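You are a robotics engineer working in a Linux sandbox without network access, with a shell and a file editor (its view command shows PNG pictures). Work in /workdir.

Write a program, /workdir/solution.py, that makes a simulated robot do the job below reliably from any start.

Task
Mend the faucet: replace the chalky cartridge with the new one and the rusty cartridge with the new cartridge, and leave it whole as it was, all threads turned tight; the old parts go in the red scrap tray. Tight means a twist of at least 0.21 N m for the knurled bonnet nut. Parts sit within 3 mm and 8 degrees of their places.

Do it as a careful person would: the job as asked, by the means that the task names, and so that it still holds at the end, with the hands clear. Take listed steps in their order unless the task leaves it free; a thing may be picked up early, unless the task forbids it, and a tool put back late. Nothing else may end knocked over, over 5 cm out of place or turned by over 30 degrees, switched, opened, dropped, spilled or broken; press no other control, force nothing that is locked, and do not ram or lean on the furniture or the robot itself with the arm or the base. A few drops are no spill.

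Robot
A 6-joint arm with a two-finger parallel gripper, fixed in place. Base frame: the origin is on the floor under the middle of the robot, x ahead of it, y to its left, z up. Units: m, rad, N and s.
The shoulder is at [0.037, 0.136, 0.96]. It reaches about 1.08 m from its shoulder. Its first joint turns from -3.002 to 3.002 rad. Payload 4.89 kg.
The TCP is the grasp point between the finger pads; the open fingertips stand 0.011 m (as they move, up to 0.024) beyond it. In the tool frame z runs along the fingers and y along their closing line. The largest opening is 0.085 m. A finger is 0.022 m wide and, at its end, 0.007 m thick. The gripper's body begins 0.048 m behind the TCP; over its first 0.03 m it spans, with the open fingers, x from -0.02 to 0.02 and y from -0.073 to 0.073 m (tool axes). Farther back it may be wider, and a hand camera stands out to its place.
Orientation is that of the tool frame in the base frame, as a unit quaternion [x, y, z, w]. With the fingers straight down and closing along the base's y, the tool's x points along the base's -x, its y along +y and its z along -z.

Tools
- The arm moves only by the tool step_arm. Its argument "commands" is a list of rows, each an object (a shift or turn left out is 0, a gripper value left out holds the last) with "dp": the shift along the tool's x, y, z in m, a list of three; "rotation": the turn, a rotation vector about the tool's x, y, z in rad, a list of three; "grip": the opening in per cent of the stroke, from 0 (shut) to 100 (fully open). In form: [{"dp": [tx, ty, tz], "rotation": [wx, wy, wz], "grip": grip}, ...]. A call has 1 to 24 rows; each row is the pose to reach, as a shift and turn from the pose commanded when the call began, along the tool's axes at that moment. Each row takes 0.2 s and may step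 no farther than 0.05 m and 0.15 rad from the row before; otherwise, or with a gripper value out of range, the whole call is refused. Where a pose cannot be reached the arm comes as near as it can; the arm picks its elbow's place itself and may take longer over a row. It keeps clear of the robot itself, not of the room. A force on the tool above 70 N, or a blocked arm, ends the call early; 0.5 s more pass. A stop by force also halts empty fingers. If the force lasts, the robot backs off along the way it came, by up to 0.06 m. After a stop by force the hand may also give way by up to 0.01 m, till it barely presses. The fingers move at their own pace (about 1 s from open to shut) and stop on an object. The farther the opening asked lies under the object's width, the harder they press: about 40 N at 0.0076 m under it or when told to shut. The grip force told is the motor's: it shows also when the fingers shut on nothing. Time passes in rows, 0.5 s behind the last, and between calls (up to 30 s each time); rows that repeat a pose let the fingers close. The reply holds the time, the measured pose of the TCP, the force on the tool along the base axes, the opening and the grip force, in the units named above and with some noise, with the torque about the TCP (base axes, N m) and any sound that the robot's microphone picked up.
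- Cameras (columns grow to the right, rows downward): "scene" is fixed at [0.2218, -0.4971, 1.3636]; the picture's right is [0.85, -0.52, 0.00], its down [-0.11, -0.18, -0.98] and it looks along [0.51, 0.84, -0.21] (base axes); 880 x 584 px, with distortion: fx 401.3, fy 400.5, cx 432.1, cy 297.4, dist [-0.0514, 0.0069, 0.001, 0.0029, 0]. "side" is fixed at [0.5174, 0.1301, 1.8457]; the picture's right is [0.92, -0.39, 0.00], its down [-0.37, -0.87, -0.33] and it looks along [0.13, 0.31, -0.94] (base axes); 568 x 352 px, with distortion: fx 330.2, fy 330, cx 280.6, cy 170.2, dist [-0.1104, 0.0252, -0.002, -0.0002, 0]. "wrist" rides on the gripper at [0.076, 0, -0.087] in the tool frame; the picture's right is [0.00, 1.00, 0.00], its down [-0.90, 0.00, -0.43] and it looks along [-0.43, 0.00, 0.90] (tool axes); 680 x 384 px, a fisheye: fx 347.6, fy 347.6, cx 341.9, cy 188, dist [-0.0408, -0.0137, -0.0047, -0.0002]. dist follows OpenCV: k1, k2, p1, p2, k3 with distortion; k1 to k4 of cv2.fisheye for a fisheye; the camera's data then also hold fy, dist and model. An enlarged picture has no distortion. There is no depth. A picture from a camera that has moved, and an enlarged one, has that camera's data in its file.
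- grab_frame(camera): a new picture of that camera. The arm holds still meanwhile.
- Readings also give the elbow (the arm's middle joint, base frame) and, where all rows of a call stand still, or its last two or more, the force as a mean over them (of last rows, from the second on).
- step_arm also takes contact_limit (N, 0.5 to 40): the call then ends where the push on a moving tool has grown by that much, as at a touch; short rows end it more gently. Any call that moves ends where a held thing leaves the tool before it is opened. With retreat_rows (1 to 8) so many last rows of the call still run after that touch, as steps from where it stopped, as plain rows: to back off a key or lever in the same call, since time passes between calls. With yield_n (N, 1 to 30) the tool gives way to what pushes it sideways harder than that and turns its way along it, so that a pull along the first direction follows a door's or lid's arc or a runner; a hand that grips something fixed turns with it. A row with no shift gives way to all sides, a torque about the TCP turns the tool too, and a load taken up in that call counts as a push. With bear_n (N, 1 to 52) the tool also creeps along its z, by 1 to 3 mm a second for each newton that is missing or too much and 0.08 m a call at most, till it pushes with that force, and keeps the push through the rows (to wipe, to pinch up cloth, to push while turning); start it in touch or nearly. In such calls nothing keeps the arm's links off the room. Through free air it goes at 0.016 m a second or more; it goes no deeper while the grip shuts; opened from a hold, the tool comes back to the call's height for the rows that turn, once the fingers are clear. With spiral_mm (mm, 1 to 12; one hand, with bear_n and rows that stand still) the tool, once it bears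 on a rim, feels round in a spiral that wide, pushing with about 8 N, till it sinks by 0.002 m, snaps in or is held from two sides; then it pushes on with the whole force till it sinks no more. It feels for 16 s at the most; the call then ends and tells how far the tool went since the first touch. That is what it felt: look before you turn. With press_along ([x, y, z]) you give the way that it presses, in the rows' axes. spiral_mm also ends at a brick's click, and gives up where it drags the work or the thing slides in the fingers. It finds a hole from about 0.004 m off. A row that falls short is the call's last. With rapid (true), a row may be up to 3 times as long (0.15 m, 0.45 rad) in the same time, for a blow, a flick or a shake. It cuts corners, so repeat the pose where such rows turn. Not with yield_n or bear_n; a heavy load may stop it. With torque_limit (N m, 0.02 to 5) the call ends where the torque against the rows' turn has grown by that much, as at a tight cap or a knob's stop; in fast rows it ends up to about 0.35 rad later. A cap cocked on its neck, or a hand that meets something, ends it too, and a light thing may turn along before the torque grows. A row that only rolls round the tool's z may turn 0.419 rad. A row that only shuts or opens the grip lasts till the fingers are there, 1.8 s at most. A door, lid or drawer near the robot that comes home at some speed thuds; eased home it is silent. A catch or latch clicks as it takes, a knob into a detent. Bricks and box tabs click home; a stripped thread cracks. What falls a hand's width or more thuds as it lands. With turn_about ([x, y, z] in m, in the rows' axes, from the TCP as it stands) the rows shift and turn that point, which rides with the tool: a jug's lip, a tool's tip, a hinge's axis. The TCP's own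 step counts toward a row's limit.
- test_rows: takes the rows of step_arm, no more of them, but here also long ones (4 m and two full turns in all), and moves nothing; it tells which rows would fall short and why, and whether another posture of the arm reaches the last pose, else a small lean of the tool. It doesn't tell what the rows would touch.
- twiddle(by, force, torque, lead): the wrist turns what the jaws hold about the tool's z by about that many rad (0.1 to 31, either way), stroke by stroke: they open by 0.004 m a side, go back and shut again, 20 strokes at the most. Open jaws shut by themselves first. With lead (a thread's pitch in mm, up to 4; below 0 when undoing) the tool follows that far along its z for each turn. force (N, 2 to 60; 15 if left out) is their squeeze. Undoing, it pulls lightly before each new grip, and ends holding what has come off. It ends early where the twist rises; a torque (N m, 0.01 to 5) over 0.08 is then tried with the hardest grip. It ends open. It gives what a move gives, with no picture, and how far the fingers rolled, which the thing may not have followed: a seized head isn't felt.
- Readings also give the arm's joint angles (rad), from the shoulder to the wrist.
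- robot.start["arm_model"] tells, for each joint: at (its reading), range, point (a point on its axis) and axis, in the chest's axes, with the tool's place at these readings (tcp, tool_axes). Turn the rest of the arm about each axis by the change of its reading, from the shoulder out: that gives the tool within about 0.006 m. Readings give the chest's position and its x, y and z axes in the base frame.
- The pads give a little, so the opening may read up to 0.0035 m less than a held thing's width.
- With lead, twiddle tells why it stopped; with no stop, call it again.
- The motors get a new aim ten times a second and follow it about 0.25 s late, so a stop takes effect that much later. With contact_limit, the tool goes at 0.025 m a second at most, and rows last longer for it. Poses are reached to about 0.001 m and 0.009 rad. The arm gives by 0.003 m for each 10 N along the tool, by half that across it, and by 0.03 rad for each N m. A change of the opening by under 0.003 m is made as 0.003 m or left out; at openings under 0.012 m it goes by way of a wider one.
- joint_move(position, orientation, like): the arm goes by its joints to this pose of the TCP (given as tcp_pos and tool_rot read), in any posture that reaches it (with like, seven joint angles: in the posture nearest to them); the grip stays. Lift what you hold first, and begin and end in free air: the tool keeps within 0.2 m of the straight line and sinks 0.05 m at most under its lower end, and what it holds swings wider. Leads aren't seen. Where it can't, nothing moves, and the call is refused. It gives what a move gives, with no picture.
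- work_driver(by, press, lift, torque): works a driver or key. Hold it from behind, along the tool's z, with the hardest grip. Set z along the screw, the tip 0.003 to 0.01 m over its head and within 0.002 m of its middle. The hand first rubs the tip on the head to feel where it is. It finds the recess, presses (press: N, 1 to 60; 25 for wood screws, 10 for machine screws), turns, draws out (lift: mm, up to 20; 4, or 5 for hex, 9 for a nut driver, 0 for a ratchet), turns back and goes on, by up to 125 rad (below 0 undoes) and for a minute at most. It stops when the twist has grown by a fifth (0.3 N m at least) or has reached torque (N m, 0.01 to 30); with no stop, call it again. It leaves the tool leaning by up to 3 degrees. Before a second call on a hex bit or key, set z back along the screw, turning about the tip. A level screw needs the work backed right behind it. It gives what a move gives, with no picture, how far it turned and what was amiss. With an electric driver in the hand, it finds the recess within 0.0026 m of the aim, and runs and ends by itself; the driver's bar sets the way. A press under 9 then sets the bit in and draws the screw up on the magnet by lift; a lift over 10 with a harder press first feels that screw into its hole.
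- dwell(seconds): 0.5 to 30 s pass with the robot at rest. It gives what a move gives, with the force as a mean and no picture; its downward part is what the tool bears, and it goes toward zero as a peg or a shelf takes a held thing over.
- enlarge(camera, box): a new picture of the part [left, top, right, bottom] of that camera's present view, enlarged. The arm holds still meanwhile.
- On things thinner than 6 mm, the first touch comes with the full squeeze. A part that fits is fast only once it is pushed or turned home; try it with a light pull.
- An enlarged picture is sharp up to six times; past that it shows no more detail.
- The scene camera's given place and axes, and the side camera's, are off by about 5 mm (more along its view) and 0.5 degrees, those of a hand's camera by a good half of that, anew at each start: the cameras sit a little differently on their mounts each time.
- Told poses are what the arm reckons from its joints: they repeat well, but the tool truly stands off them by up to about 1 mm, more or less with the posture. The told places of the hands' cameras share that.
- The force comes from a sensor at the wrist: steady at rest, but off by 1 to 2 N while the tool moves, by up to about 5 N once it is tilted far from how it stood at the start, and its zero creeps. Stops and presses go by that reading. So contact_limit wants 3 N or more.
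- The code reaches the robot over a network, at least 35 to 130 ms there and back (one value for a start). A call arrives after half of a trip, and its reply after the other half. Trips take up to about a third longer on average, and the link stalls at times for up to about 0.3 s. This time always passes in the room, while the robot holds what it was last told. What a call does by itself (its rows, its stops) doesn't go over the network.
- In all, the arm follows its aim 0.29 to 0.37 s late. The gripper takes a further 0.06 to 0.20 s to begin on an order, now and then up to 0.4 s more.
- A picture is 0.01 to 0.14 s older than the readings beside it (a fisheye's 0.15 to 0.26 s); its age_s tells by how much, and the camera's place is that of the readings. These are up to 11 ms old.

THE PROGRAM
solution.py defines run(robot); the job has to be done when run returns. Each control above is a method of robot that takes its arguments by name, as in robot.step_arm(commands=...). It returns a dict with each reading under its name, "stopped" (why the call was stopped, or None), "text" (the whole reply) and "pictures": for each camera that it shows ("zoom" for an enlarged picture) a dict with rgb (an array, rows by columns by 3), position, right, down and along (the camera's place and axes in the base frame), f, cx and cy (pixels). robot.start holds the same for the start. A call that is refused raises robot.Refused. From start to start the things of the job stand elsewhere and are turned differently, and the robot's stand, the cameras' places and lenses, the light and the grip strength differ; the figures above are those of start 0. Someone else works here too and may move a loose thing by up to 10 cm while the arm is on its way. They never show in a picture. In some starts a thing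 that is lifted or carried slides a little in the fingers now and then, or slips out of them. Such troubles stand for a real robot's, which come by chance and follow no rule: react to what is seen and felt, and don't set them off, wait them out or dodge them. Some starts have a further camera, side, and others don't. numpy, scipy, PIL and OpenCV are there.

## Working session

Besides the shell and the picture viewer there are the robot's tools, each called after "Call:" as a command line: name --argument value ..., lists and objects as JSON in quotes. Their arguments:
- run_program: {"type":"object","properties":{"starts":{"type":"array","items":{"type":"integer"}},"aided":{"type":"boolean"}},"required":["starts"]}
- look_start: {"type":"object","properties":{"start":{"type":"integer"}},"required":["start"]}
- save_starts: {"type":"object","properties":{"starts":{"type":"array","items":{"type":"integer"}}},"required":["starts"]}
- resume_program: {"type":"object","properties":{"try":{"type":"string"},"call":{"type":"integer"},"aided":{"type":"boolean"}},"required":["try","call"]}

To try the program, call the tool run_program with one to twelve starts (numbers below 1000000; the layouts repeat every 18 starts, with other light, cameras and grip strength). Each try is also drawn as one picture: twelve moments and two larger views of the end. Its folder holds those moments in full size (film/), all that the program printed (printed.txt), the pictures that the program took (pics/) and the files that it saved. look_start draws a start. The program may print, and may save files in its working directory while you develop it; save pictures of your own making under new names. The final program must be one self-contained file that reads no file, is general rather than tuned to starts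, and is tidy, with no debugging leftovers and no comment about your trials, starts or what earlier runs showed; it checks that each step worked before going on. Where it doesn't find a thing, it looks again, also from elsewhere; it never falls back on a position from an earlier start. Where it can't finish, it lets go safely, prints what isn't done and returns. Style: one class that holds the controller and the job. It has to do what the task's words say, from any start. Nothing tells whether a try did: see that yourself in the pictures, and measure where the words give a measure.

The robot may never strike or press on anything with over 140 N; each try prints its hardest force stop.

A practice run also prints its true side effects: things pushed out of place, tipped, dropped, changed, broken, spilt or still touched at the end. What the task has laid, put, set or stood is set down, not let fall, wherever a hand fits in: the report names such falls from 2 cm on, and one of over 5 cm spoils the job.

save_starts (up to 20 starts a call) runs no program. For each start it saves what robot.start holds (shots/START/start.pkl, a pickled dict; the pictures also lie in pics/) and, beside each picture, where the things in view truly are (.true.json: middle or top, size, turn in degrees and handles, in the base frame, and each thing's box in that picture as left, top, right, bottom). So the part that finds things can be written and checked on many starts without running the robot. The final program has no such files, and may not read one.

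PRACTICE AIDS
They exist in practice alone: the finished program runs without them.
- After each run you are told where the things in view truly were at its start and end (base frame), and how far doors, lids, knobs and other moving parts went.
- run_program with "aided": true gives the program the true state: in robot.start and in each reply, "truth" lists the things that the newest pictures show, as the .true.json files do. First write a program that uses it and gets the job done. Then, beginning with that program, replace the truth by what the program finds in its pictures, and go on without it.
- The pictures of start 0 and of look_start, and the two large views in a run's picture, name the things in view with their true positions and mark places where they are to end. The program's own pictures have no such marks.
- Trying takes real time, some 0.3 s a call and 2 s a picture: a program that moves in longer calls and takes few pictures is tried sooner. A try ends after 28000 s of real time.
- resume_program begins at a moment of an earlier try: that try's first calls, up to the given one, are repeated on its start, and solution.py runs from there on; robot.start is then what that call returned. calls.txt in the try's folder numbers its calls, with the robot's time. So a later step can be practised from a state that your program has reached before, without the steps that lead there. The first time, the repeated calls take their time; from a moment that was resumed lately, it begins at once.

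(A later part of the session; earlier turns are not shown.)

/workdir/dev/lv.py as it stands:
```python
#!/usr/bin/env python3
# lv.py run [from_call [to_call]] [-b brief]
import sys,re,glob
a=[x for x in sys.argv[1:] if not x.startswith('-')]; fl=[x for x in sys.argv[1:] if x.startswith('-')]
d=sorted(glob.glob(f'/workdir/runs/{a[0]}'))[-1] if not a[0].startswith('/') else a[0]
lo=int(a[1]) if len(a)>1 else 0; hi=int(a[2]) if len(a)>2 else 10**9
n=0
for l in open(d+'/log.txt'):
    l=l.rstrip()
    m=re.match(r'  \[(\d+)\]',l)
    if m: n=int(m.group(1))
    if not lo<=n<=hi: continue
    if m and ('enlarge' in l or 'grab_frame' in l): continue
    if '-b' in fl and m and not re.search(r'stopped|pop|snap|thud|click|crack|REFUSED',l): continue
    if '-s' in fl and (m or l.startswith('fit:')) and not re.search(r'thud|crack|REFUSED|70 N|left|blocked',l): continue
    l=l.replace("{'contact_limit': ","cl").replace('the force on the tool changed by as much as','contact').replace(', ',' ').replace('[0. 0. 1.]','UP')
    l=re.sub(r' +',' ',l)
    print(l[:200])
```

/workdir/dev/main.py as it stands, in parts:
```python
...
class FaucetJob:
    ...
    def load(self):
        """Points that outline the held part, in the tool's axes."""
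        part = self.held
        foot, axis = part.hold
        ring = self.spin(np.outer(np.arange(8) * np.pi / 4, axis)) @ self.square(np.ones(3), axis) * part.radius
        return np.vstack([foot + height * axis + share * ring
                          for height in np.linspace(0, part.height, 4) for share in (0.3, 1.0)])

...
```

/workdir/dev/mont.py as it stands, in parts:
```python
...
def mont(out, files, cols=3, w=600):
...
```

```bash
cd /workdir; sed -n 1180,1520p dev/main.py; cat dev/tail.py; cat dev/mk.sh
```

```text
        self.smooth |= self.to_grid(view, ndimage.binary_erosion(plain, iterations=2), self.seat + TABLE)
        return view

    def map_table(self, valve=None):
        """Map the bare table anew round a valve, or round the whole faucet."""
        middle, along, back = self.frame()
        self.smooth[:] = False
        for right in (-0.2, 0.1):
            view = self.overview(middle + right * along)
        pixels = np.rint(self.project(view, self.grid[self.bare()] + TABLE * UP)).astype(int)
        pixels = pixels[((pixels >= 0) & (pixels < view.rgb.shape[1::-1])).all(1)]
        self.balance(view.rgb[pixels[:, 1], pixels[:, 0]])
        if valve is not None:
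            valve.mapped = True

    def bare(self):
        """The smooth cells that hang together with the table just behind the faucet."""
        middle, along, back = self.frame()
        right, behind = (self.grid - middle) @ along, (self.grid - middle) @ back
        labels, _ = ndimage.label(ndimage.binary_opening(self.smooth & ~self.over_deck(self.grid), iterations=2))
        votes = np.bincount(labels[(np.abs(right) < 0.2) & (np.abs(behind - 0.15) < 0.05)], minlength=2)
        return labels == 1 + votes[1:].argmax()

    def to_grid(self, view, mask, level):
        """Lay a picture's mask on the grid at this level; what the hand hides is left out."""
        points = np.dstack([self.grid[..., :2], np.full(self.grid.shape[:2], level)]).reshape(-1, 3)
        shown = self.sample(mask.astype(np.float32), self.project(view, points)) > 0.5
        shown[shown] = ~self.behind_fingers(view, points[shown])
        if self.held is not None:
            eye = self.camera(view)[0]
            shown[shown] = self.trace(self.held, self.held.foot, self.held.axis, eye, points[shown] - eye)[0] == HOLE
        return shown.reshape(self.grid.shape[:2])

    def lettering(self, handle, turn=0.0, half=42):
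        """A square of a handle's cap as last seen, at this turn from the faucet's long axis."""
        _, along, _ = self.frame()
        axes = np.array([along, np.cross(UP, along)]) @ (self.swing(UP, handle.axis) @ self.spin(turn * UP)).T
        ticks = 0.0002 * np.arange(-half, half + 1)
        square = handle.foot + handle.height * handle.axis + np.dstack(np.meshgrid(ticks, ticks)) @ axes
        tones = np.nan_to_num(self.sample(self.tone(handle.view, handle.colour), self.project(handle.view, square)))
        return (tones - ndimage.gaussian_filter(tones, 8)).astype(np.float32)

    def cap_turn(self, handle):
        """By how much a handle is turned from the way it first stood on the faucet, if its word can be read."""
        turns = np.radians(np.arange(-180, 180, 2))
        matches = [cv2.matchTemplate(self.lettering(handle, turn, 50), handle.word, cv2.TM_CCOEFF_NORMED).max()
                   for turn in turns]
        return turns[np.argmax(matches)] if max(matches) > 0.6 else 0.0

    # ------------------------------------------------------------------ pictures and fitting

    def shoot(self, point=None, radius=None):
        """A picture of the hand camera: all of it, or enlarged round a point."""
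        if point is None:
            return self.make_view(self.robot.grab_frame(camera="wrist")["pictures"]["wrist"])
        as_at_start = self.lens.tcp + self.lens.tool @ ((point - self.tcp) @ self.tool)
        size = np.array(self.lens.rgb.shape[1::-1])
        distance = np.linalg.norm(as_at_start - self.lens.told[0])
        half = int(np.clip(self.lens.focal[0] * radius / distance, 57, size[1] / 2))
        centre = np.clip(self.project(self.lens, as_at_start), half, size - half).astype(int)
        box = [*(centre - half).tolist(), *(centre + half).tolist()]
        return self.make_view(self.robot.enlarge(camera="wrist", box=box)["pictures"]["zoom"])

    def make_view(self, picture):
        axes = np.column_stack([picture["right"], picture["down"], picture["along"]])
        return Record(rgb=picture["rgb"], told=(np.array(picture["position"]), Rotation.from_matrix(axes).as_matrix()),
                      focal=np.array([picture["f"], picture.get("fy", picture["f"])]),
                      centre=np.array([picture["cx"], picture["cy"]]),
                      bend=[*picture["dist"][::-1], 1] if picture.get("model") == "fisheye" else None,
                      tcp=self.tcp, tool=self.tool, width=self.width, tones={})

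    def camera(self, view):
        place, axes = view.told
        return place + axes @ self.mount[:3], axes @ self.spin(self.mount[3:])

    def project(self, view, points):
        place, axes = self.camera(view)
        local = (points - place) @ axes
        if view.bend is None:
            return local[..., :2] / np.maximum(local[..., 2:], 1e-6) * view.focal + view.centre
        off = np.linalg.norm(local[..., :2], axis=-1, keepdims=True) + 1e-12
        angle = np.arctan2(off, local[..., 2:])
        bent = np.where(angle < 1.1, angle * np.polyval(view.bend, angle ** 2), 10.0)
        return local[..., :2] / off * bent * view.focal + view.centre

    def rays(self, view, pixels):
        plane = (pixels - view.centre) / view.focal
        if view.bend is not None:
            angle = bent = np.linalg.norm(plane, axis=-1, keepdims=True) + 1e-12
            for _ in range(6):
                angle = np.minimum(bent / np.polyval(view.bend, angle ** 2), 1.3)
            plane = plane / bent * np.tan(angle)
        return np.concatenate([plane, np.ones_like(plane[..., :1])], axis=-1) @ self.camera(view)[1].T

    def balance(self, colours):
        """Take the camera's colour cast from pixels that are mostly grey."""
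        colours = colours[(colours.max(1) < 250) & (colours.min(1) > 50)].astype(float)
        if len(colours) > 100:
            self.cast = np.median(colours / colours.mean(1, keepdims=True), axis=0)

    def tone(self, view, colour):
        """How red, blue or brassy each pixel is, whatever the light."""
        if colour not in view.tones:
            rgb = cv2.GaussianBlur((view.rgb / self.cast).astype(np.float32), (0, 0), 0.8 if view.bend else 1.5)
            r, g, b = np.moveaxis(rgb, 2, 0)
            grey = (r + g + b) / 3
            tones = {"red": np.minimum(r - g, r - b) - 0.5 * np.abs(g - b),
                     "blue": np.minimum(b - r, 2 * (b - g)),
                     "brass": np.minimum(r - b, 2 * (g - b))}
            view.tones[colour] = tones[colour] / (grey + 0.25 * np.percentile(grey, 85))
        return view.tones[colour]

    @staticmethod
    def sample(image, pixels):
        return ndimage.map_coordinates(image, [pixels[..., 1], pixels[..., 0]], order=1, cval=np.nan)

    @staticmethod
    def trace(part, foot, axis, eye, rays):
        """The surface that each ray meets first (HOLE for none), and at what multiple of the ray."""
        low, high, radius, surface = np.array(part.shape).T
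        height, climb = (eye - foot) @ axis, (rays @ axis)[:, None] + 1e-12
        start, across = eye - foot - height * axis, rays - climb * axis
        a, b = (across ** 2).sum(1)[:, None] + 1e-18, (across @ start)[:, None]
        square = b * b - a * (start @ start - radius ** 2)
        root = np.sqrt(np.maximum(square, 0))
        ends = (low - height) / climb, (high - height) / climb
        enter = np.maximum((-b - root) / a, np.minimum(*ends))
        leave = np.minimum((-b + root) / a, np.maximum(*ends))
        enter[(square < 0) | (enter > leave)] = np.inf
        solid = enter.copy()
        for hole in 2 * np.flatnonzero(surface == HOLE).tolist():
            inside = (solid > enter[:, [hole]] - 1e-9) & (solid < leave[:, [hole]])
            solid = np.where(inside, leave[:, [hole]], solid)
        solid[(solid > leave - 1e-9) | (surface == HOLE)] = np.inf
        depth = solid.min(1)
        return np.where(np.isfinite(depth), surface[solid.argmin(1)], HOLE), depth

    @staticmethod
    def behind_box(eye, points, corners):
        ends = (np.array(corners)[:, None] - eye) / (points - eye + 1e-12)
        return ends.min(0).max(1) < np.minimum(ends.max(0).min(1), 1.0)

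    def behind_fingers(self, view, points):
        eye, points = ((places - view.tcp) @ view.tool for places in (self.camera(view)[0], points))
        inner, tip = view.width / 2 - 0.0007, self.tip_reach(view.width) + 0.002
        boxes = np.array([[[-0.0125, inner, -0.02], [0.0125, inner + 0.016, tip]],
                          [[-0.021, inner, -0.08], [0.021, inner + 0.04, tip - 0.04]]])
        return np.any([self.behind_box(eye, points, box * [1, side, 1]) for box in boxes for side in (1, -1)], axis=0)

    def behind_deck(self, view, points):
        middle, along, back = self.frame()
        axes = np.column_stack([along, back, UP])
        eye, points = ((places - middle) @ axes for places in (self.camera(view)[0], points))
        half = np.array(DECK_HALF_SIZE)
        return self.behind_box(eye, points, [[*-half, TABLE], [*half, DECK - 0.01]])

    def outline(self, view, part, foot, axis):
        """Points, pixels and outward normals of the border of a part's colour, and which of them are in sight."""
        eye = self.camera(view)[0]
        toward = eye - foot - (eye - foot) @ axis * axis + 1e-9
        near = self.unit(toward)
        side = np.cross(axis, near)
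        points, tangents = [], []
        for low, high, radius, _ in part.shape:
            angles = np.linspace(0, 2 * np.pi, int(radius * 6000), endpoint=False)[:, None]
            for height in (low, high) if high - low > 3e-4 else (high,):
                points.append(foot + height * axis + radius * (np.cos(angles) * near + np.sin(angles) * side))
                tangents.append(np.cos(angles) * side - np.sin(angles) * near)
            graze = min(radius / np.linalg.norm(toward), 1.0)
            heights = np.arange(low + 0.0007, high, 0.001)[:, None]
            for sign in (1, -1):
                points.append(foot + heights * axis + radius * (graze * near + sign * np.sqrt(1 - graze ** 2) * side))
                tangents.append(axis + 0 * heights)
        points, tangents = np.vstack(points), np.vstack(tangents)
        pixels = self.project(view, points)
        normals = self.unit((self.project(view, points + 1e-4 * tangents) - pixels)[:, ::-1] * [1, -1])
        ahead, behind = (self.trace(part, foot, axis, eye, self.rays(view, pixels + sign * normals))[0] == PAINT
                         for sign in (0.4, -0.4))
        normals[ahead] *= -1
        points, pixels, normals = (values[ahead != behind] for values in (points, pixels, normals))
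        seen = ~self.behind_fingers(view, points)
        if self.valves:
            seen &= ~self.behind_deck(view, points)
        for other in self.parts:
            if not (other is part or other.lost) and self.span(other.foot - foot) < 0.06:
                seen &= self.trace(other, other.foot, other.axis, eye, points - eye)[1] > 0.999
        return points, pixels, normals, seen

    def edges(self, view, part, foot, axis, reach):
        """Outline points in sight, the way across the edge, how far off it lies, its weight; and their full count."""
        points, pixels, normals, seen = self.outline(view, part, foot, axis)
        slopes = np.column_stack([((self.project(view, points + nudge) - pixels) * normals).sum(1)
                                  for nudge in 1e-5 * SPACE]) / 1e-5
        scales = np.linalg.norm(slopes, axis=1, keepdims=True)
        steps = np.linspace(-reach, reach, 41)
        spread = np.maximum(1.0, reach / 12 * scales)
        inner, outer = (self.sample(self.tone(view, part.colour),
                                    pixels[:, None] + (steps * scales + sign * spread)[..., None] * normals[:, None])
                        for sign in (-1, 1))
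        seen &= np.isfinite(inner + outer).all(1)
        drops = (inner - outer)[seen]
        best = np.clip((drops * (1 - 0.6 * (steps / reach) ** 2)).argmax(1), 1, 39)
        before, peak, after = (drops[np.arange(len(drops)), best + k] for k in (-1, 0, 1))
        finer = np.clip((before - after) / np.minimum(2 * (before - 2 * peak + after), -1e-9), -1, 1)
        weights = np.clip(peak / min(0.08, 0.5 * part.strength) - 0.15, 0, 1)
        return points[seen], (slopes / scales)[seen], steps[best] + finer * reach / 20, weights, len(seen)

    def fit(self, part, views, foot, axis, shift=SPACE, tilt=FIXED, reach=0.005, calibrate=False):
        """Draw a part's outline onto the colour edges.

        The quality is the share of the outline that then lies on an edge; the merit also grows with its length.
        """
        for reach in np.geomspace(reach, 0.0008, 7):
            middle = foot + axis * part.height / 2
            rows, offsets, weights, count = [], [], [], 0
            for view in views:
                points, across, offset, weight, length = self.edges(view, part, foot, axis, reach)
                count += length
                row = [across @ shift.T, 25 * np.cross(points - middle, across) @ tilt.T]
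                if calibrate:
                    eye, axes = self.camera(view)
                    row += [-across @ axes, -2 * np.cross(points - eye, across) @ axes]
                rows.append(np.hstack(row))
                offsets.append(offset)
                weights.append(weight)
            rows, offsets, weights = np.vstack(rows), np.concatenate(offsets), np.concatenate(weights)
            if len(rows) < 25:
                return Record(foot=foot, axis=axis, middle=middle, views=views, quality=0.0, merit=0.0)
            step = np.zeros(rows.shape[1])
            for spread in reach * np.array([1.0, 0.5, 0.3, 0.2]):
                weighted = rows.T * weights / (1 + ((offsets - rows @ step) / spread) ** 2) ** 2
                step = np.linalg.solve(weighted @ rows + 0.02 * np.eye(len(step)), weighted @ offsets)
            moves, turns, mount = np.split(step, [len(shift), len(shift) + len(tilt)])
            axis = self.spin(25 * turns @ tilt) @ axis
            foot = middle + moves @ shift - axis * part.height / 2
            if calibrate:
                self.mount = self.mount + mount * [1, 1, 1, 2, 2, 2]
        hits = np.sum(weights * (np.abs(offsets - rows @ step) < 0.0004))
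        return Record(foot=foot, axis=axis, middle=middle, views=views,
                      quality=hits / max(len(rows), 0.5 * count), merit=hits - 0.3 * len(rows))

    # ------------------------------------------------------------------ geometry

    @staticmethod
    def make_part(kind, name, colour, strength, foot=None):
        return Record(**kind, name=name, colour=colour, strength=strength, foot=foot, axis=UP,
                      lost=False, tried=[], twist=0.0)

    def frame(self):
        """The faucet's middle at the height of the seat, the way from hot to cold, and the way to its back."""
        hot, cold = (valve.foot for valve in self.valves)
        middle, along = (hot + cold) / 2, self.unit((cold - hot) * [1, 1, 0])
        back = np.cross(UP, along)
        return middle, along, back * np.sign(back @ (middle - self.shoulder))

    def over_deck(self, points):
        middle, along, back = self.frame()
        return (np.abs((points - middle) @ np.column_stack([along, back])) < DECK_HALF_SIZE).all(-1)

    def lay(self, part, point, axis, level):
        """Take a part to rest at this level with its middle over a point."""
        part.axis = axis
        part.foot = np.append((point - axis * part.height / 2)[:2], self.seat + level - self.lowest(part, axis))

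    def rides(self, part, valve):
        return part.axis[2] > 0.94 and self.span(self.middle(part) - valve.foot) < 0.007

    @staticmethod
    def upright(part):
        return part.axis[2] > 0.9

    @staticmethod
    def middle(part):
        return part.foot + part.axis * part.height / 2

    def top(self, part):
        return part.foot[2] - self.lowest(part, -part.axis)

    @staticmethod
    def lowest(part, axis):
        """The height of a part's lowest point over its foot."""
        return min(min(low * axis[2], high * axis[2]) - radius * np.hypot(*axis[:2])
                   for low, high, radius, _ in part.shape)

    def resting_axes(self, part):
        return [UP, -UP] + [self.resting_axis(part, self.flat(k * np.pi / 12)) for k in range(24)]

    def resting_axis(self, part, axis):
        """The nearest axis with which a part rests on level ground."""
        if abs(axis[2]) > 0.7:
            return np.sign(axis[2]) * UP
        return self.unit(self.unit(axis * [1, 1, 0]) + part.lying * UP)

    def bearing(self, place):
        return np.arctan2((place - self.shoulder)[..., 1], (place - self.shoulder)[..., 0])

    @staticmethod
    def facing(heading, lean=0.0):
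        """The tool pointing down, its camera looking toward the heading and its fingers leaning that way."""
        return Rotation.from_euler("ZY", [heading, -lean]).as_matrix() @ np.diag([-1.0, 1.0, -1.0])

    @classmethod
    def swing(cls, start, end):
        """The least rotation from one direction to another."""
        normal = np.cross(start, end)
        angle = np.arctan2(np.linalg.norm(normal, axis=-1), (start * end).sum(-1))
        return cls.spin(cls.unit(normal) * angle[..., None])

    @classmethod
    def square(cls, direction, axis):
        """The direction nearest to the given one that is square to an axis."""
        return cls.unit(direction - (direction @ axis)[..., None] * axis)

    @staticmethod
    def spin(vector):
        return Rotation.from_rotvec(vector).as_matrix()

    @staticmethod
    def meet(eye, ray, level):
        return eye + ray * (level - eye[2]) / min(ray[2], -1e-6)

    @staticmethod
    def flat(angle):
        return np.stack([np.cos(angle), np.sin(angle), np.zeros_like(angle)], -1)

    @staticmethod
    def span(vector):
        return np.hypot(vector[..., 0], vector[..., 1])

    @staticmethod
    def unit(vector):
        return vector / (np.linalg.norm(vector, axis=-1, keepdims=True) + 1e-15)


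def run(robot):
    FaucetJob(robot).run()


# ===== development instrumentation =====
import pickle as _pk, functools as _ft, time as _tm
np.set_printoptions(precision=4, suppress=True, linewidth=220)
class _Proxy:
    def __init__(s, robot, out):
        s._r = robot; s.start = robot.start; s.Refused = robot.Refused; s.log = []; s.out = out; s.n = 0; s.t = 0; s.truth = {}; s.seen = {}; s.tcp = np.zeros(3); s.limit = globals().get('LIMIT', 10**9)
    def __getattr__(s, name):
        f = getattr(s._r, name)
        def call(**kw):
            s.n += 1
            if s.n > s.limit: raise KeyboardInterrupt
            try: o = f(**kw)
            except s.Refused as e:
                s.log.append((name, kw, str(e))); s.out(f'  [{s.n}] REFUSED {e}'); raise
            r = dict(o)
            if r.get('pictures'): r['pictures'] = {k: {a: b for a, b in v.items() if a != 'rgb'} for k, v in r['pictures'].items()}
            s.log.append((name, kw, r)); s.t = o.get('time_s', s.t)
            if 'truth' in o:
                new = {}
                for x in o['truth']:
                    if 'centre' in x and 'tilt' in x and 'ball' not in x['name'] and any(k in x['name'] for k in ('cartridge', 'handle', 'bonnet', 'demonstration', 'tray')): new.setdefault(x['name'], []).append(x)
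                for nm, xs in new.items():
                    for x in xs:
                        old = s.seen.setdefault(nm, []); c = np.array(x['centre'])
                        near = [k for k in old if np.linalg.norm(np.array(k['centre']) - c) < 0.0025 and abs(k['tilt'] - x['tilt']) < 4]
                        if not near:
                            far = np.linalg.norm(c - s.tcp) > 0.075
                            if old and far: s.out(f"TRUTH {nm} {x['centre']} yaw {x['yaw']} tilt {x['tilt']}")
                            old.append(x); del old[:-(2 if nm in ('new cartridge', 'knurled bonnet nut') else 1) * (1 if far else 50)]
                s.truth = o['truth']
            s.tcp = np.array(o.get('tcp_pos', s.tcp))
            if name == 'step_arm':
                opt = {k: v for k, v in kw.items() if k != 'commands'}; c = kw['commands']
                s.out(f"  [{s.n}] t{s.t:.0f} {len(c)}r {'g%.0f' % c[0]['grip'] if 'grip' in c[0] else ''}{opt or ''} p{o['tcp_pos']} q6 {o['joint angles'][-1]} F{o['wrist_force']} Tz{o['torque'][2]} w{o['gripper_width']} {(o['stopped'] or '')[:110]} {o.get('heard') or ''}")
            else: s.out(f"  [{s.n}] {name} {kw.get('box', '')}")
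            return o
        return call
def _instrument(job, px, out):
    def terr(part, foot=None, axis=None):
        foot = part.foot if foot is None else foot; axis = part.axis if axis is None else axis
        m = foot + axis * part.height / 2; key = part.name.split()[-1]
        c = [np.array(t['centre']) - m for t in px.truth if key in t['name'] and 'centre' in t and 'union' not in t['name'] and 'holder' not in t['name']]
        return f'err{(-min(c, key=np.linalg.norm) * 1e3).round(1)}' if c else ''
    def wrap(name, after=None, before=None):
        f = getattr(job, name)
        @_ft.wraps(f)
        def g(*a, **k):
            if before: out(f'{name} {before(*a, **k)}')
            r = f(*a, **k)
            if after: out(f'{name}: {after(r, *a, **k)}')
            return r
        setattr(job, name, g)
    for n in ('take_off_handle', 'take_off_nut', 'scrap_cartridge', 'fit_cartridge', 'fit_nut', 'fit_handle', 'tighten', 'unscrew', 'press_home'):
        wrap(n, before=lambda v: f'== {v.name} call {px.n}')
    for n in ('search', 'fetch', 'pick', 'locate'): wrap(n, before=lambda p, *a, **k: f'{p.name} {p.foot} {p.axis}')
    wrap('fit', after=lambda r, p, v, *a, **k: f'[{px.n}] {p.name} q{r.quality:.2f} m{r.merit:.0f} {r.foot} {r.axis} {terr(p, r.foot, r.axis)}')
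    wrap('calibrate', after=lambda r, h, c: f'mount {job.mount * 1e3} cast {job.cast}')
    wrap('measure_hold', after=lambda r: f'{job.held.name} hold {job.held.hold[0] * 1e3} {job.held.hold[1]}')
    wrap('plan_placing', after=lambda r, *a, **k: f'{r[0]} {r[1]} z{r[2][:, 2]} x{r[2][:, 0]}')
    wrap('plan_grasp', after=lambda r, p, *a, **k: f'{p.name} {r.place} z{r.tool[:, 2]} y{r.tool[:, 1]} w{r.width} useful {r.useful} cost {r.cost:.2f}')
    wrap('cap_turn', after=lambda r, *a: f'{np.degrees(r)}')
    wrap('centre', before=lambda v, r: f'{v.name} moves {(r.foot - v.foot)[:2] * 1e3}')
def run(robot):
    lines = []; px = _Proxy(robot, lines.append); job = FaucetJob(px); _instrument(job, px, lines.append)
    import builtins
    last = []
    def say(*a):
        if last[-1:] != [a] and 'slipped out' not in str(a[0]) or 'slipped out' in str(a[0]) and not (last and 'INJECTED' in str(last[-1][0])): builtins.print(f'[{px.n}]', *[str(x).replace('Trouble while trying to ', '') for x in a])
        last.append(a); lines.append('PRINT ' + ' '.join(map(str, a)))
    globals()['print'] = say
    try:
        if 'scenario' in globals(): scenario(job, px)
        else: job.run()
    except KeyboardInterrupt: say('call limit')
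    except Exception:
        import traceback; say(traceback.format_exc()[-900:])
    finally:
        open('log.txt', 'w').write('\n'.join(lines))
        st = dict(robot.start); st['pictures'] = {'wrist': st['pictures']['wrist']}
        _pk.dump((st, px.log), open('replies.pkl', 'wb'))
#!/bin/bash
# mk.sh [extra.py ...] : builds the instrumented solution; mk.sh clean : the final one
cd /workdir
if [ "$1" = clean ]; then cp dev/main.py solution.py; else cat dev/main.py dev/tail.py "$@" > solution.py; fi
python3 -m py_compile solution.py && rm -rf __pycache__
```

```bash
cd /workdir/dev; python3 lv.py 025_start15 0 16 | cut -c1-200 | head -50; ls ../runs/025_start15/pics | head -20; cat off.py; cat mont.py; cat pv.py
```

```text
TRUTH new cartridge [0.127 0.905 0.804] yaw 135.0 tilt 0
 [1] t1 3r p[0.4237 0.4785 1.1151] q6 0.698 F[0.2 -0.3 0.0] Tz0.0 w0.0853
 [2] t4 10r p[0.3931 0.5174 1.195] q6 -0.122 F[0.3 0.0 -0.2] Tz-0.01 w0.0853
fit: [4] hot handle q0.07 m-84 [0.644 0.8721 0.7013] UP err[ 194. 273.1 -123.2]
fit: [4] hot handle q0.05 m-89 [0.6249 0.8191 0.7692] UP err[174.9 220.1 -55.3]
fit: [5] hot handle q0.08 m-75 [0.5362 0.3955 0.8236] UP err[ 86.2 -203.5 -0.9]
fit: [5] hot handle q0.09 m-72 [0.5596 0.3827 0.7706] UP err[ 109.6 -216.3 -53.9]
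fit: [5] hot handle q0.13 m-62 [0.585 0.3688 0.7119] UP err[ 135. -230.2 -112.6]
fit: [5] hot handle q0.09 m-71 [0.4882 0.4219 0.9326] UP err[ 38.2 -177.1 108.1]
fit: [5] hot handle q0.08 m-74 [0.4707 0.4317 0.9723] UP err[ 20.7 -167.3 147.8]
fit: [5] hot handle q0.11 m-43 [0.4489 0.4438 1.0216] UP err[ -1.1 -155.2 197.1]
fit: [5] hot handle q0.08 m-75 [0.5109 0.4095 0.8809] UP err[ 60.9 -189.5 56.4]
fit: [6] hot handle q0.06 m-77 [0.4397 0.4833 1.0044] UP err[ -10.3 -115.7 179.9]
fit: [6] hot handle q0.06 m-78 [0.4529 0.4885 0.9649] UP err[ 2.9 -110.5 140.4]
fit: [6] hot handle q0.10 m-66 [0.4823 0.498 0.8783] UP err[ 32.3 -101. 53.8]
fit: [6] hot handle q0.09 m-72 [0.4631 0.4922 0.9367] UP err[ 13.1 -106.8 112.2]
fit: [6] hot handle q0.11 m-64 [0.4997 0.5034 0.8281] UP err[ 49.7 -95.6 3.6]
fit: [6] hot handle q0.12 m-62 [0.5198 0.5095 0.7688] UP err[ 69.8 -89.5 -55.7]
fit: [6] hot handle q0.11 m-64 [0.5398 0.5156 0.7106] UP err[ 89.8 -83.4 -113.9]
fit: [7] hot handle q0.09 m-72 [0.4813 0.4421 0.7248] UP err[ 31.3 -156.9 -99.7]
fit: [7] hot handle q0.09 m-66 [0.4292 0.4606 0.9811] UP err[ -20.8 -138.4 156.6]
fit: [7] hot handle q0.12 m-60 [0.457 0.4508 0.843 ] UP err[ 7. -148.2 18.5]
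fit: [7] hot handle q0.09 m-66 [0.4382 0.4575 0.933 ] UP err[ -11.8 -141.5 108.5]
fit: [7] hot handle q0.11 m-60 [0.4475 0.4542 0.8888] UP err[ -2.5 -144.8 64.3]
fit: [7] hot handle q0.10 m-70 [0.4688 0.4465 0.7858] UP err[ 18.8 -152.5 -38.7]
fit: [7] hot handle q0.09 m-62 [0.424 0.4626 1.0053] UP err[ -26. -136.4 180.8]
 [8] t8 12r p[0.5933 0.2662 1.1951] q6 -0.162 F[0.1 -0.1 -0.2] Tz0.0 w0.0853
fit: [10] hot handle q0.09 m-69 [0.5173 0.3605 0.9203] UP err[ 67.3 -238.5 95.8]
fit: [10] hot handle q0.08 m-71 [0.5305 0.3291 1.0071] UP err[ 80.5 -269.9 182.6]
fit: [10] hot handle q0.09 m-71 [0.5247 0.3407 0.9751] UP err[ 74.7 -258.3 150.6]
fit: [10] hot handle q0.10 m-68 [0.5125 0.3731 0.8857] UP err[ 62.5 -225.9 61.2]
fit: [10] hot handle q0.11 m-64 [0.4872 0.4401 0.7043] UP err[ 37.2 -158.9 -120.2]
fit: [10] hot handle q0.12 m-63 [0.5051 0.3926 0.8324] UP err[ 55.1 -206.4 7.9]
fit: [10] hot handle q0.11 m-65 [0.4987 0.4094 0.7867] UP err[ 48.7 -189.6 -37.8]
fit: [11] hot handle q0.07 m-75 [0.5858 0.3438 0.9663] UP err[ 135.8 -255.2 141.8]
fit: [11] hot handle q0.09 m-72 [0.6151 0.3953 0.8329] UP err[ 165.1 -203.7 8.4]
fit: [11] hot handle q0.13 m-62 [0.6444 0.4471 0.6994] UP err[ 194.4 -151.9 -125.1]
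fit: [11] hot handle q0.11 m-66 [0.6314 0.4239 0.7595] UP err[ 181.4 -175.1 -65. ]
fit: [11] hot handle q0.08 m-75 [0.6068 0.3805 0.8717] UP err[ 156.8 -218.5 47.2]
fit: [11] hot handle q0.09 m-71 [0.5949 0.3597 0.9248] UP err[ 144.9 -239.3 100.3]
fit: [11] hot handle q0.26 m-11 [0.5704 0.3169 1.0348] UP err[ 120.4 -282.1 210.3]
fit: [12] hot handle q0.21 m-25 [1.1516 0.2794 0.7161] UP err[ 701.6 -319.6 -108.4]
fit: [12] hot handle q0.16 m-39 [1.0807 0.2855 0.7762] UP err[ 630.7 -313.5 -48.3]
fit: [12] hot handle q0.13 m-45 [1.0088 0.2751 0.8222] UP err[ 558.8 -323.9 -2.3]
fit: [12] hot handle q0.07 m-76 [0.9292 0.2663 0.873 ] UP err[ 479.2 -332.7 48.5]
fit: [12] hot handle q0.17 m-45 [0.8281 0.2528 0.9572] UP err[ 378.1 -346.2 132.7]
fit: [12] hot handle q0.13 m-59 [0.7863 0.2539 0.9944] UP err[ 336.3 -345.1 169.9]
fit: [12] hot handle q0.08 m-73 [0.884 0.2647 0.9166] UP err[ 434. -334.3 92.1]
fit: [13] hot handle q0.11 m-62 [0.5724 0.3314 0.881 ] UP err[ 122.4 -267.6 56.5]
fit: [13] hot handle q0.09 m-72 [0.5852 0.3617 0.7307] UP err[ 135.2 -237.3 -93.8]
000_scene.json
000_scene.png
000_side.json
000_side.png
000_wrist.json
000_wrist.png
003_wrist.json
003_wrist.png
004_zoom.json
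004_zoom.png
005_zoom.json
005_zoom.png
006_zoom.json
006_zoom.png
007_zoom.json
007_zoom.png
010_wrist.json
010_wrist.png
011_zoom.json
011_zoom.png
"""offline helpers"""
import sys,pickle,glob,numpy as np,importlib
sys.path.insert(0,'/workdir/dev')
from PIL import Image
import main as M
from pv import picmap
np.set_printoptions(precision=4,suppress=True,linewidth=200)
class R:
    class Refused(Exception): pass
class Run:
    def __init__(s,name):
        s.d=sorted(glob.glob(f'/workdir/runs/{name}'))[-1]
        s.pics,s.log,s.start=picmap(s.d); r=R(); r.start=s.start; s.job=M.FaucetJob(r)
        import re
        for l in open(s.d+'/log.txt'):
            m=re.match(r'calibrate: mount \[(.*?)\] cast \[(.*?)\]',l)
            if m: s.job.mount=np.array(m[1].split(),float)/1e3; s.job.cast=np.array(m[2].split(),float)
    def view(s,n):
        k=n-1
        while s.log[k][0]!='step_arm' and k>0: k-=1
        s.job.read(s.log[k][2])
        p=dict(list(s.log[n-1][2]['pictures'].values())[0]); p['rgb']=np.array(Image.open(s.pics[n]).convert('RGB'))
        return s.job.make_view(p)
    def truth(s,n): return s.log[n-1][2].get('truth',[])
import cv2
def overlay(j,v,part,foot,axis,name,size=None):
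    im=np.ascontiguousarray(np.clip(v.rgb*(170/np.percentile(v.rgb,80)),0,255).astype(np.uint8)).copy()
    _,px,_,seen=j.outline(v,part,foot,axis); px=px[seen]
    for p in px: cv2.circle(im,(int(round(p[0])),int(round(p[1]))),1,(0,255,0),-1)
    Image.fromarray(im).save(name); return name
import sys
from PIL import Image, ImageDraw
import os
def mont(out, files, cols=3, w=600):
    ims=[Image.open(f).convert('RGB') for f in files]
    ims=[im.resize((w,int(im.height*w/im.width)),Image.LANCZOS) for im in ims]
    rows=[ims[i:i+cols] for i in range(0,len(ims),cols)]
    H=sum(max(i.height for i in r) for r in rows)
    M=Image.new('RGB',(w*min(cols,len(ims)),H)); y=0;k=0
    for r in rows:
        for j,im in enumerate(r):
            M.paste(im,(j*w,y)); ImageDraw.Draw(M).text((j*w+3,y+3),'/'.join(files[k].split('/')[-2:]),fill=(0,255,0)); k+=1
        y+=max(i.height for i in r)
    M.save(out)
if __name__=='__main__':
    mont(sys.argv[1], sys.argv[4:], int(sys.argv[2]), int(sys.argv[3]))
#!/usr/bin/env python3
# pv.py run cols width call... : montage of the pictures of my call numbers
import sys,glob,pickle,os
sys.path.insert(0,'/workdir/dev')
def picmap(d):
    st,log=pickle.load(open(d+'/replies.pkl','rb'))
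    ns=[i+1 for i,(n,kw,r) in enumerate(log) if n in('grab_frame','enlarge') and isinstance(r,dict)]
    fs=sorted((f for f in glob.glob(d+'/pics/*.png') if not os.path.basename(f).startswith('000')),key=lambda f:int(os.path.basename(f).split('_')[0]))
    return dict(zip(ns,fs[len(fs)-len(ns):])),log,st
if __name__=='__main__':
    from mont import mont
    d=sorted(glob.glob(f'/workdir/runs/{sys.argv[1]}'))[-1]
    m,_,_=picmap(d)
    mont('/workdir/pics/m.png',[m[int(c)] for c in sys.argv[4:]],int(sys.argv[2]),int(sys.argv[3]))
```

```bash
cd /workdir/dev; python3 -c "
import mont,glob
d='/workdir/runs/025_start15/pics/'
fs=[d+'000_scene.png',d+'000_side.png',d+'000_wrist.png']+sorted(glob.glob(d+'*_wrist.png'))[1:7]
mont.mont('/workdir/pics/m.png',fs,3,620)
"; python3 lv.py 025_start15 0 45 | grep -v "q0\.[0-3]" | cut -c1-160 | head -30
```

```text
TRUTH new cartridge [0.127 0.905 0.804] yaw 135.0 tilt 0
 [1] t1 3r p[0.4237 0.4785 1.1151] q6 0.698 F[0.2 -0.3 0.0] Tz0.0 w0.0853
 [2] t4 10r p[0.3931 0.5174 1.195] q6 -0.122 F[0.3 0.0 -0.2] Tz-0.01 w0.0853
 [8] t8 12r p[0.5933 0.2662 1.1951] q6 -0.162 F[0.1 -0.1 -0.2] Tz0.0 w0.0853
 [14] t14 21r p[0.0966 0.6424 1.1954] q6 -0.105 F[0.6 -0.4 -0.3] Tz-0.01 w0.0853
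 [20] t21 24r p[0.648 0.1184 1.1948] q6 -0.192 F[0.3 0.0 -0.6] Tz-0.01 w0.0853
 [21] t23 7r p[0.6486 -0.051 1.1948] q6 -0.209 F[0.1 0.0 -0.6] Tz-0.01 w0.0853
 [27] t30 24r p[0.2615 0.6105 1.1955] q6 -0.14 F[0.1 0.0 -0.6] Tz0.0 w0.0853
 [28] t34 16r p[-0.2095 0.6152 1.1949] q6 -0.103 F[0.5 0.2 -0.2] Tz-0.03 w0.0853
PRINT Trouble while trying to find the faucet: no faucet in view
 [31] t36 5r p[-0.2097 0.6156 1.1149] q6 -0.103 F[0.1 -0.1 -0.4] Tz0.0 w0.0853
 [32] t41 21r p[0.3931 0.5183 1.1952] q6 -0.126 F[-0.7 -0.1 -0.3] Tz0.01 w0.0853
 [38] t45 12r p[0.5938 0.2664 1.1957] q6 -0.168 F[0.7 0.4 -0.9] Tz-0.02 w0.0853
 [44] t52 21r p[0.0968 0.6433 1.1949] q6 -0.105 F[1.0 0.3 -0.2] Tz-0.03 w0.0853
```

View /workdir/pics/m.png

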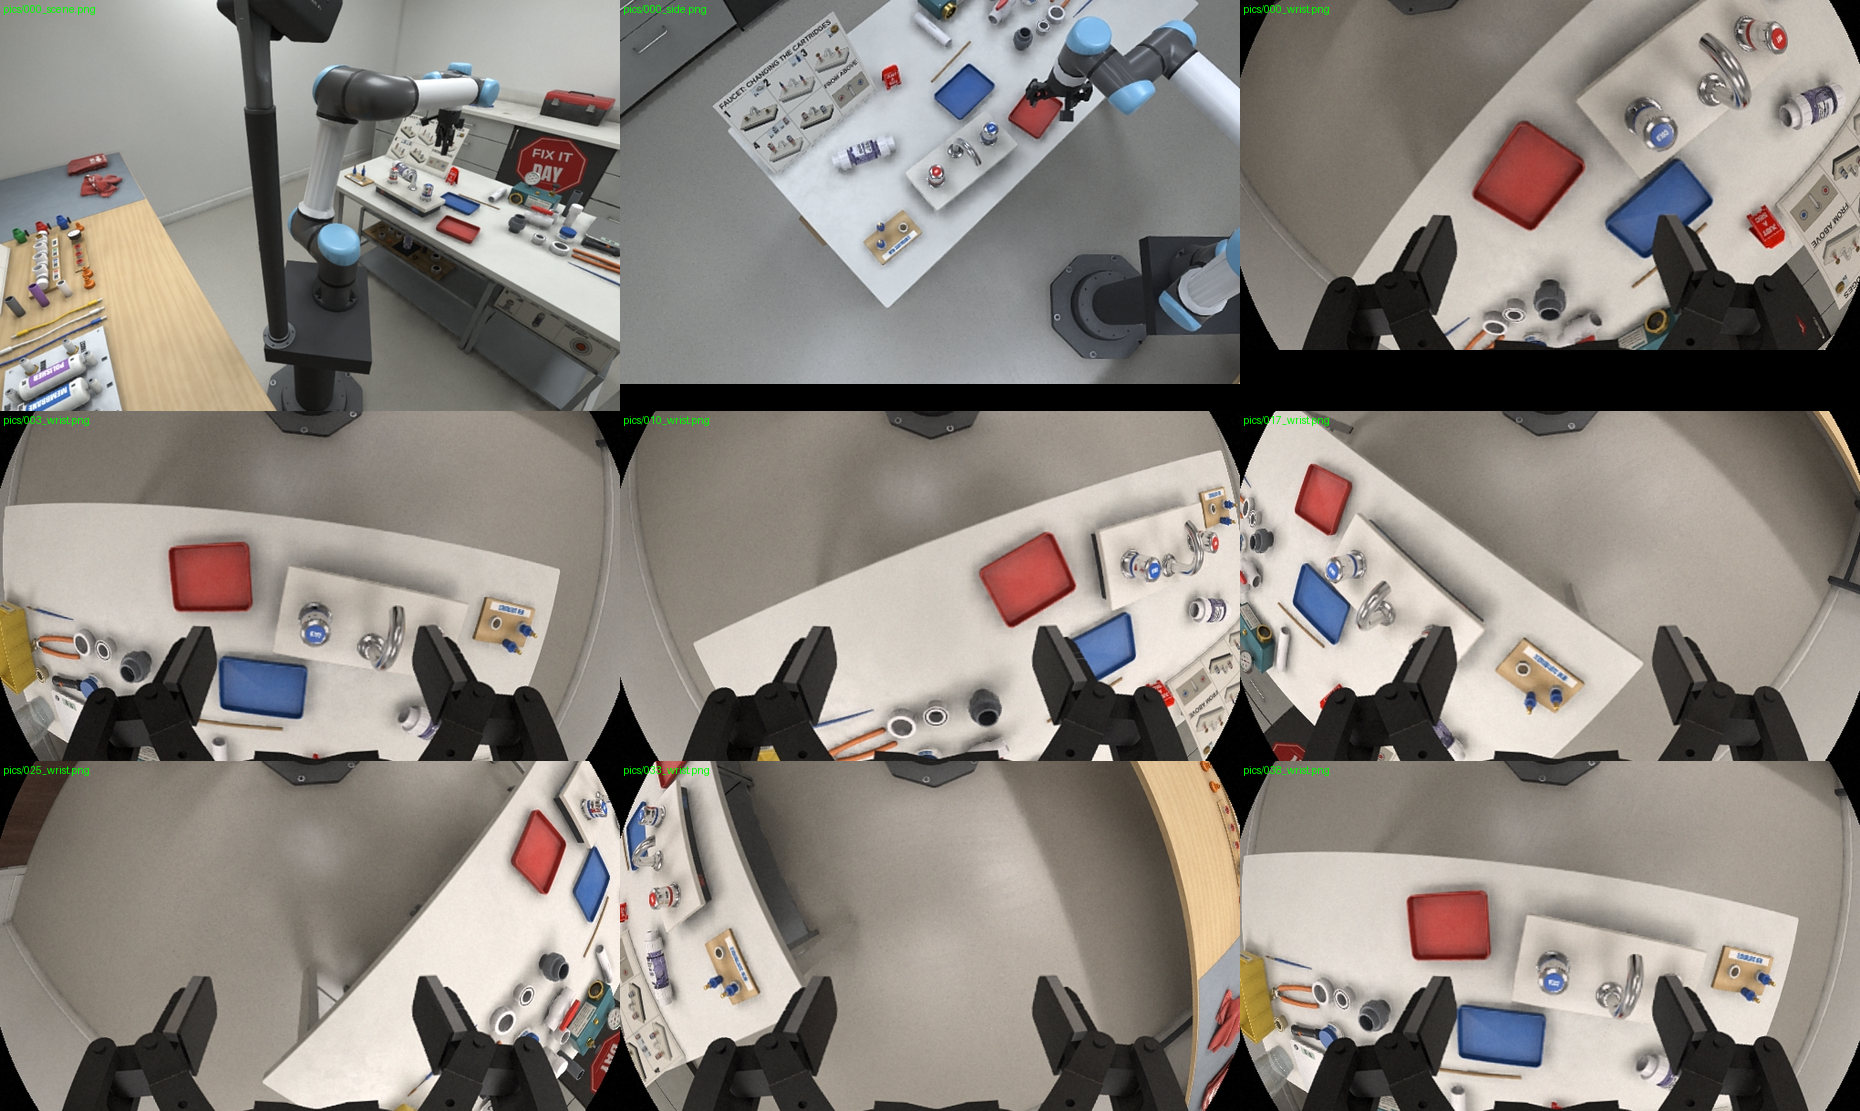

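```bash
cd /workdir; ls shots | tr '\n' ' '; python3 - <<'E'
import pickle,json,glob,numpy as np
for k in range(18):
    try: st=pickle.load(open(f'shots/{k}/start.pkl','rb'))
    except Exception as e: print(k,'none'); continue
    T={}
    for f in glob.glob(f'shots/{k}/pics/*.true.json'):
        d=json.load(open(f)); d=d if isinstance(d,list) else d.get('things',d)
        for t in d:
            if 'centre' in t or 'middle' in t: T[t['name']]=np.array(t.get('centre',t.get('middle')))
    s=np.array([0.06,0]); b=lambda p:np.arctan2(*(np.array(p[:2])-s)[::-1]); r=lambda p:np.linalg.norm(np.array(p[:2])-s)
    b0=b(st['tcp_pos'])
    print(k,'b0 %.2f'%b0,' '.join('%s %.2f r%.2f'%(n[:11],b(p)-b0,r(p)) for n,p in T.items() if 'handle' in n and 'ball' not in n))
E
```

```text
0 1 10 11 12 13 14 15 16 17 2 3 4 5 6 7 8 9 0 b0 0.46 hot handle 0.23 r0.71 cold handle -0.07 r0.69
1 b0 1.00 hot handle -0.32 r0.67 cold handle -0.61 r0.71
2 b0 1.58 hot handle -0.27 r0.77 cold handle -0.53 r0.70
3 b0 0.67 hot handle 0.70 r0.71 cold handle 0.43 r0.62
4 b0 1.06 hot handle 0.28 r0.71 cold handle 0.00 r0.62
5 b0 1.23 hot handle -0.59 r0.64 cold handle -0.83 r0.75
6 b0 0.58 hot handle 0.71 r0.78 cold handle 0.45 r0.71
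7 b0 1.28 hot handle 0.00 r0.72 cold handle -0.28 r0.64
8 b0 0.43 hot handle 0.28 r0.69 cold handle -0.01 r0.73
9 b0 0.70 hot handle 0.58 r0.77 cold handle 0.34 r0.67
10 b0 0.86 hot handle 0.30 r0.72 cold handle 0.02 r0.69
11 b0 1.88 hot handle -0.59 r0.68 cold handle -0.90 r0.64
12 b0 1.39 hot handle -0.23 r0.69 cold handle -0.53 r0.63
13 b0 1.53 hot handle -0.42 r0.74 cold handle -0.70 r0.68
14 b0 -0.05 hot handle -0.10 r0.69 cold handle -0.37 r0.74
15 b0 0.92 hot handle 0.32 r0.80 cold handle 0.07 r0.71
16 b0 1.45 hot handle -0.21 r0.66 cold handle -0.51 r0.55
17 b0 1.17 hot handle -0.02 r0.75 cold handle -0.30 r0.70
```

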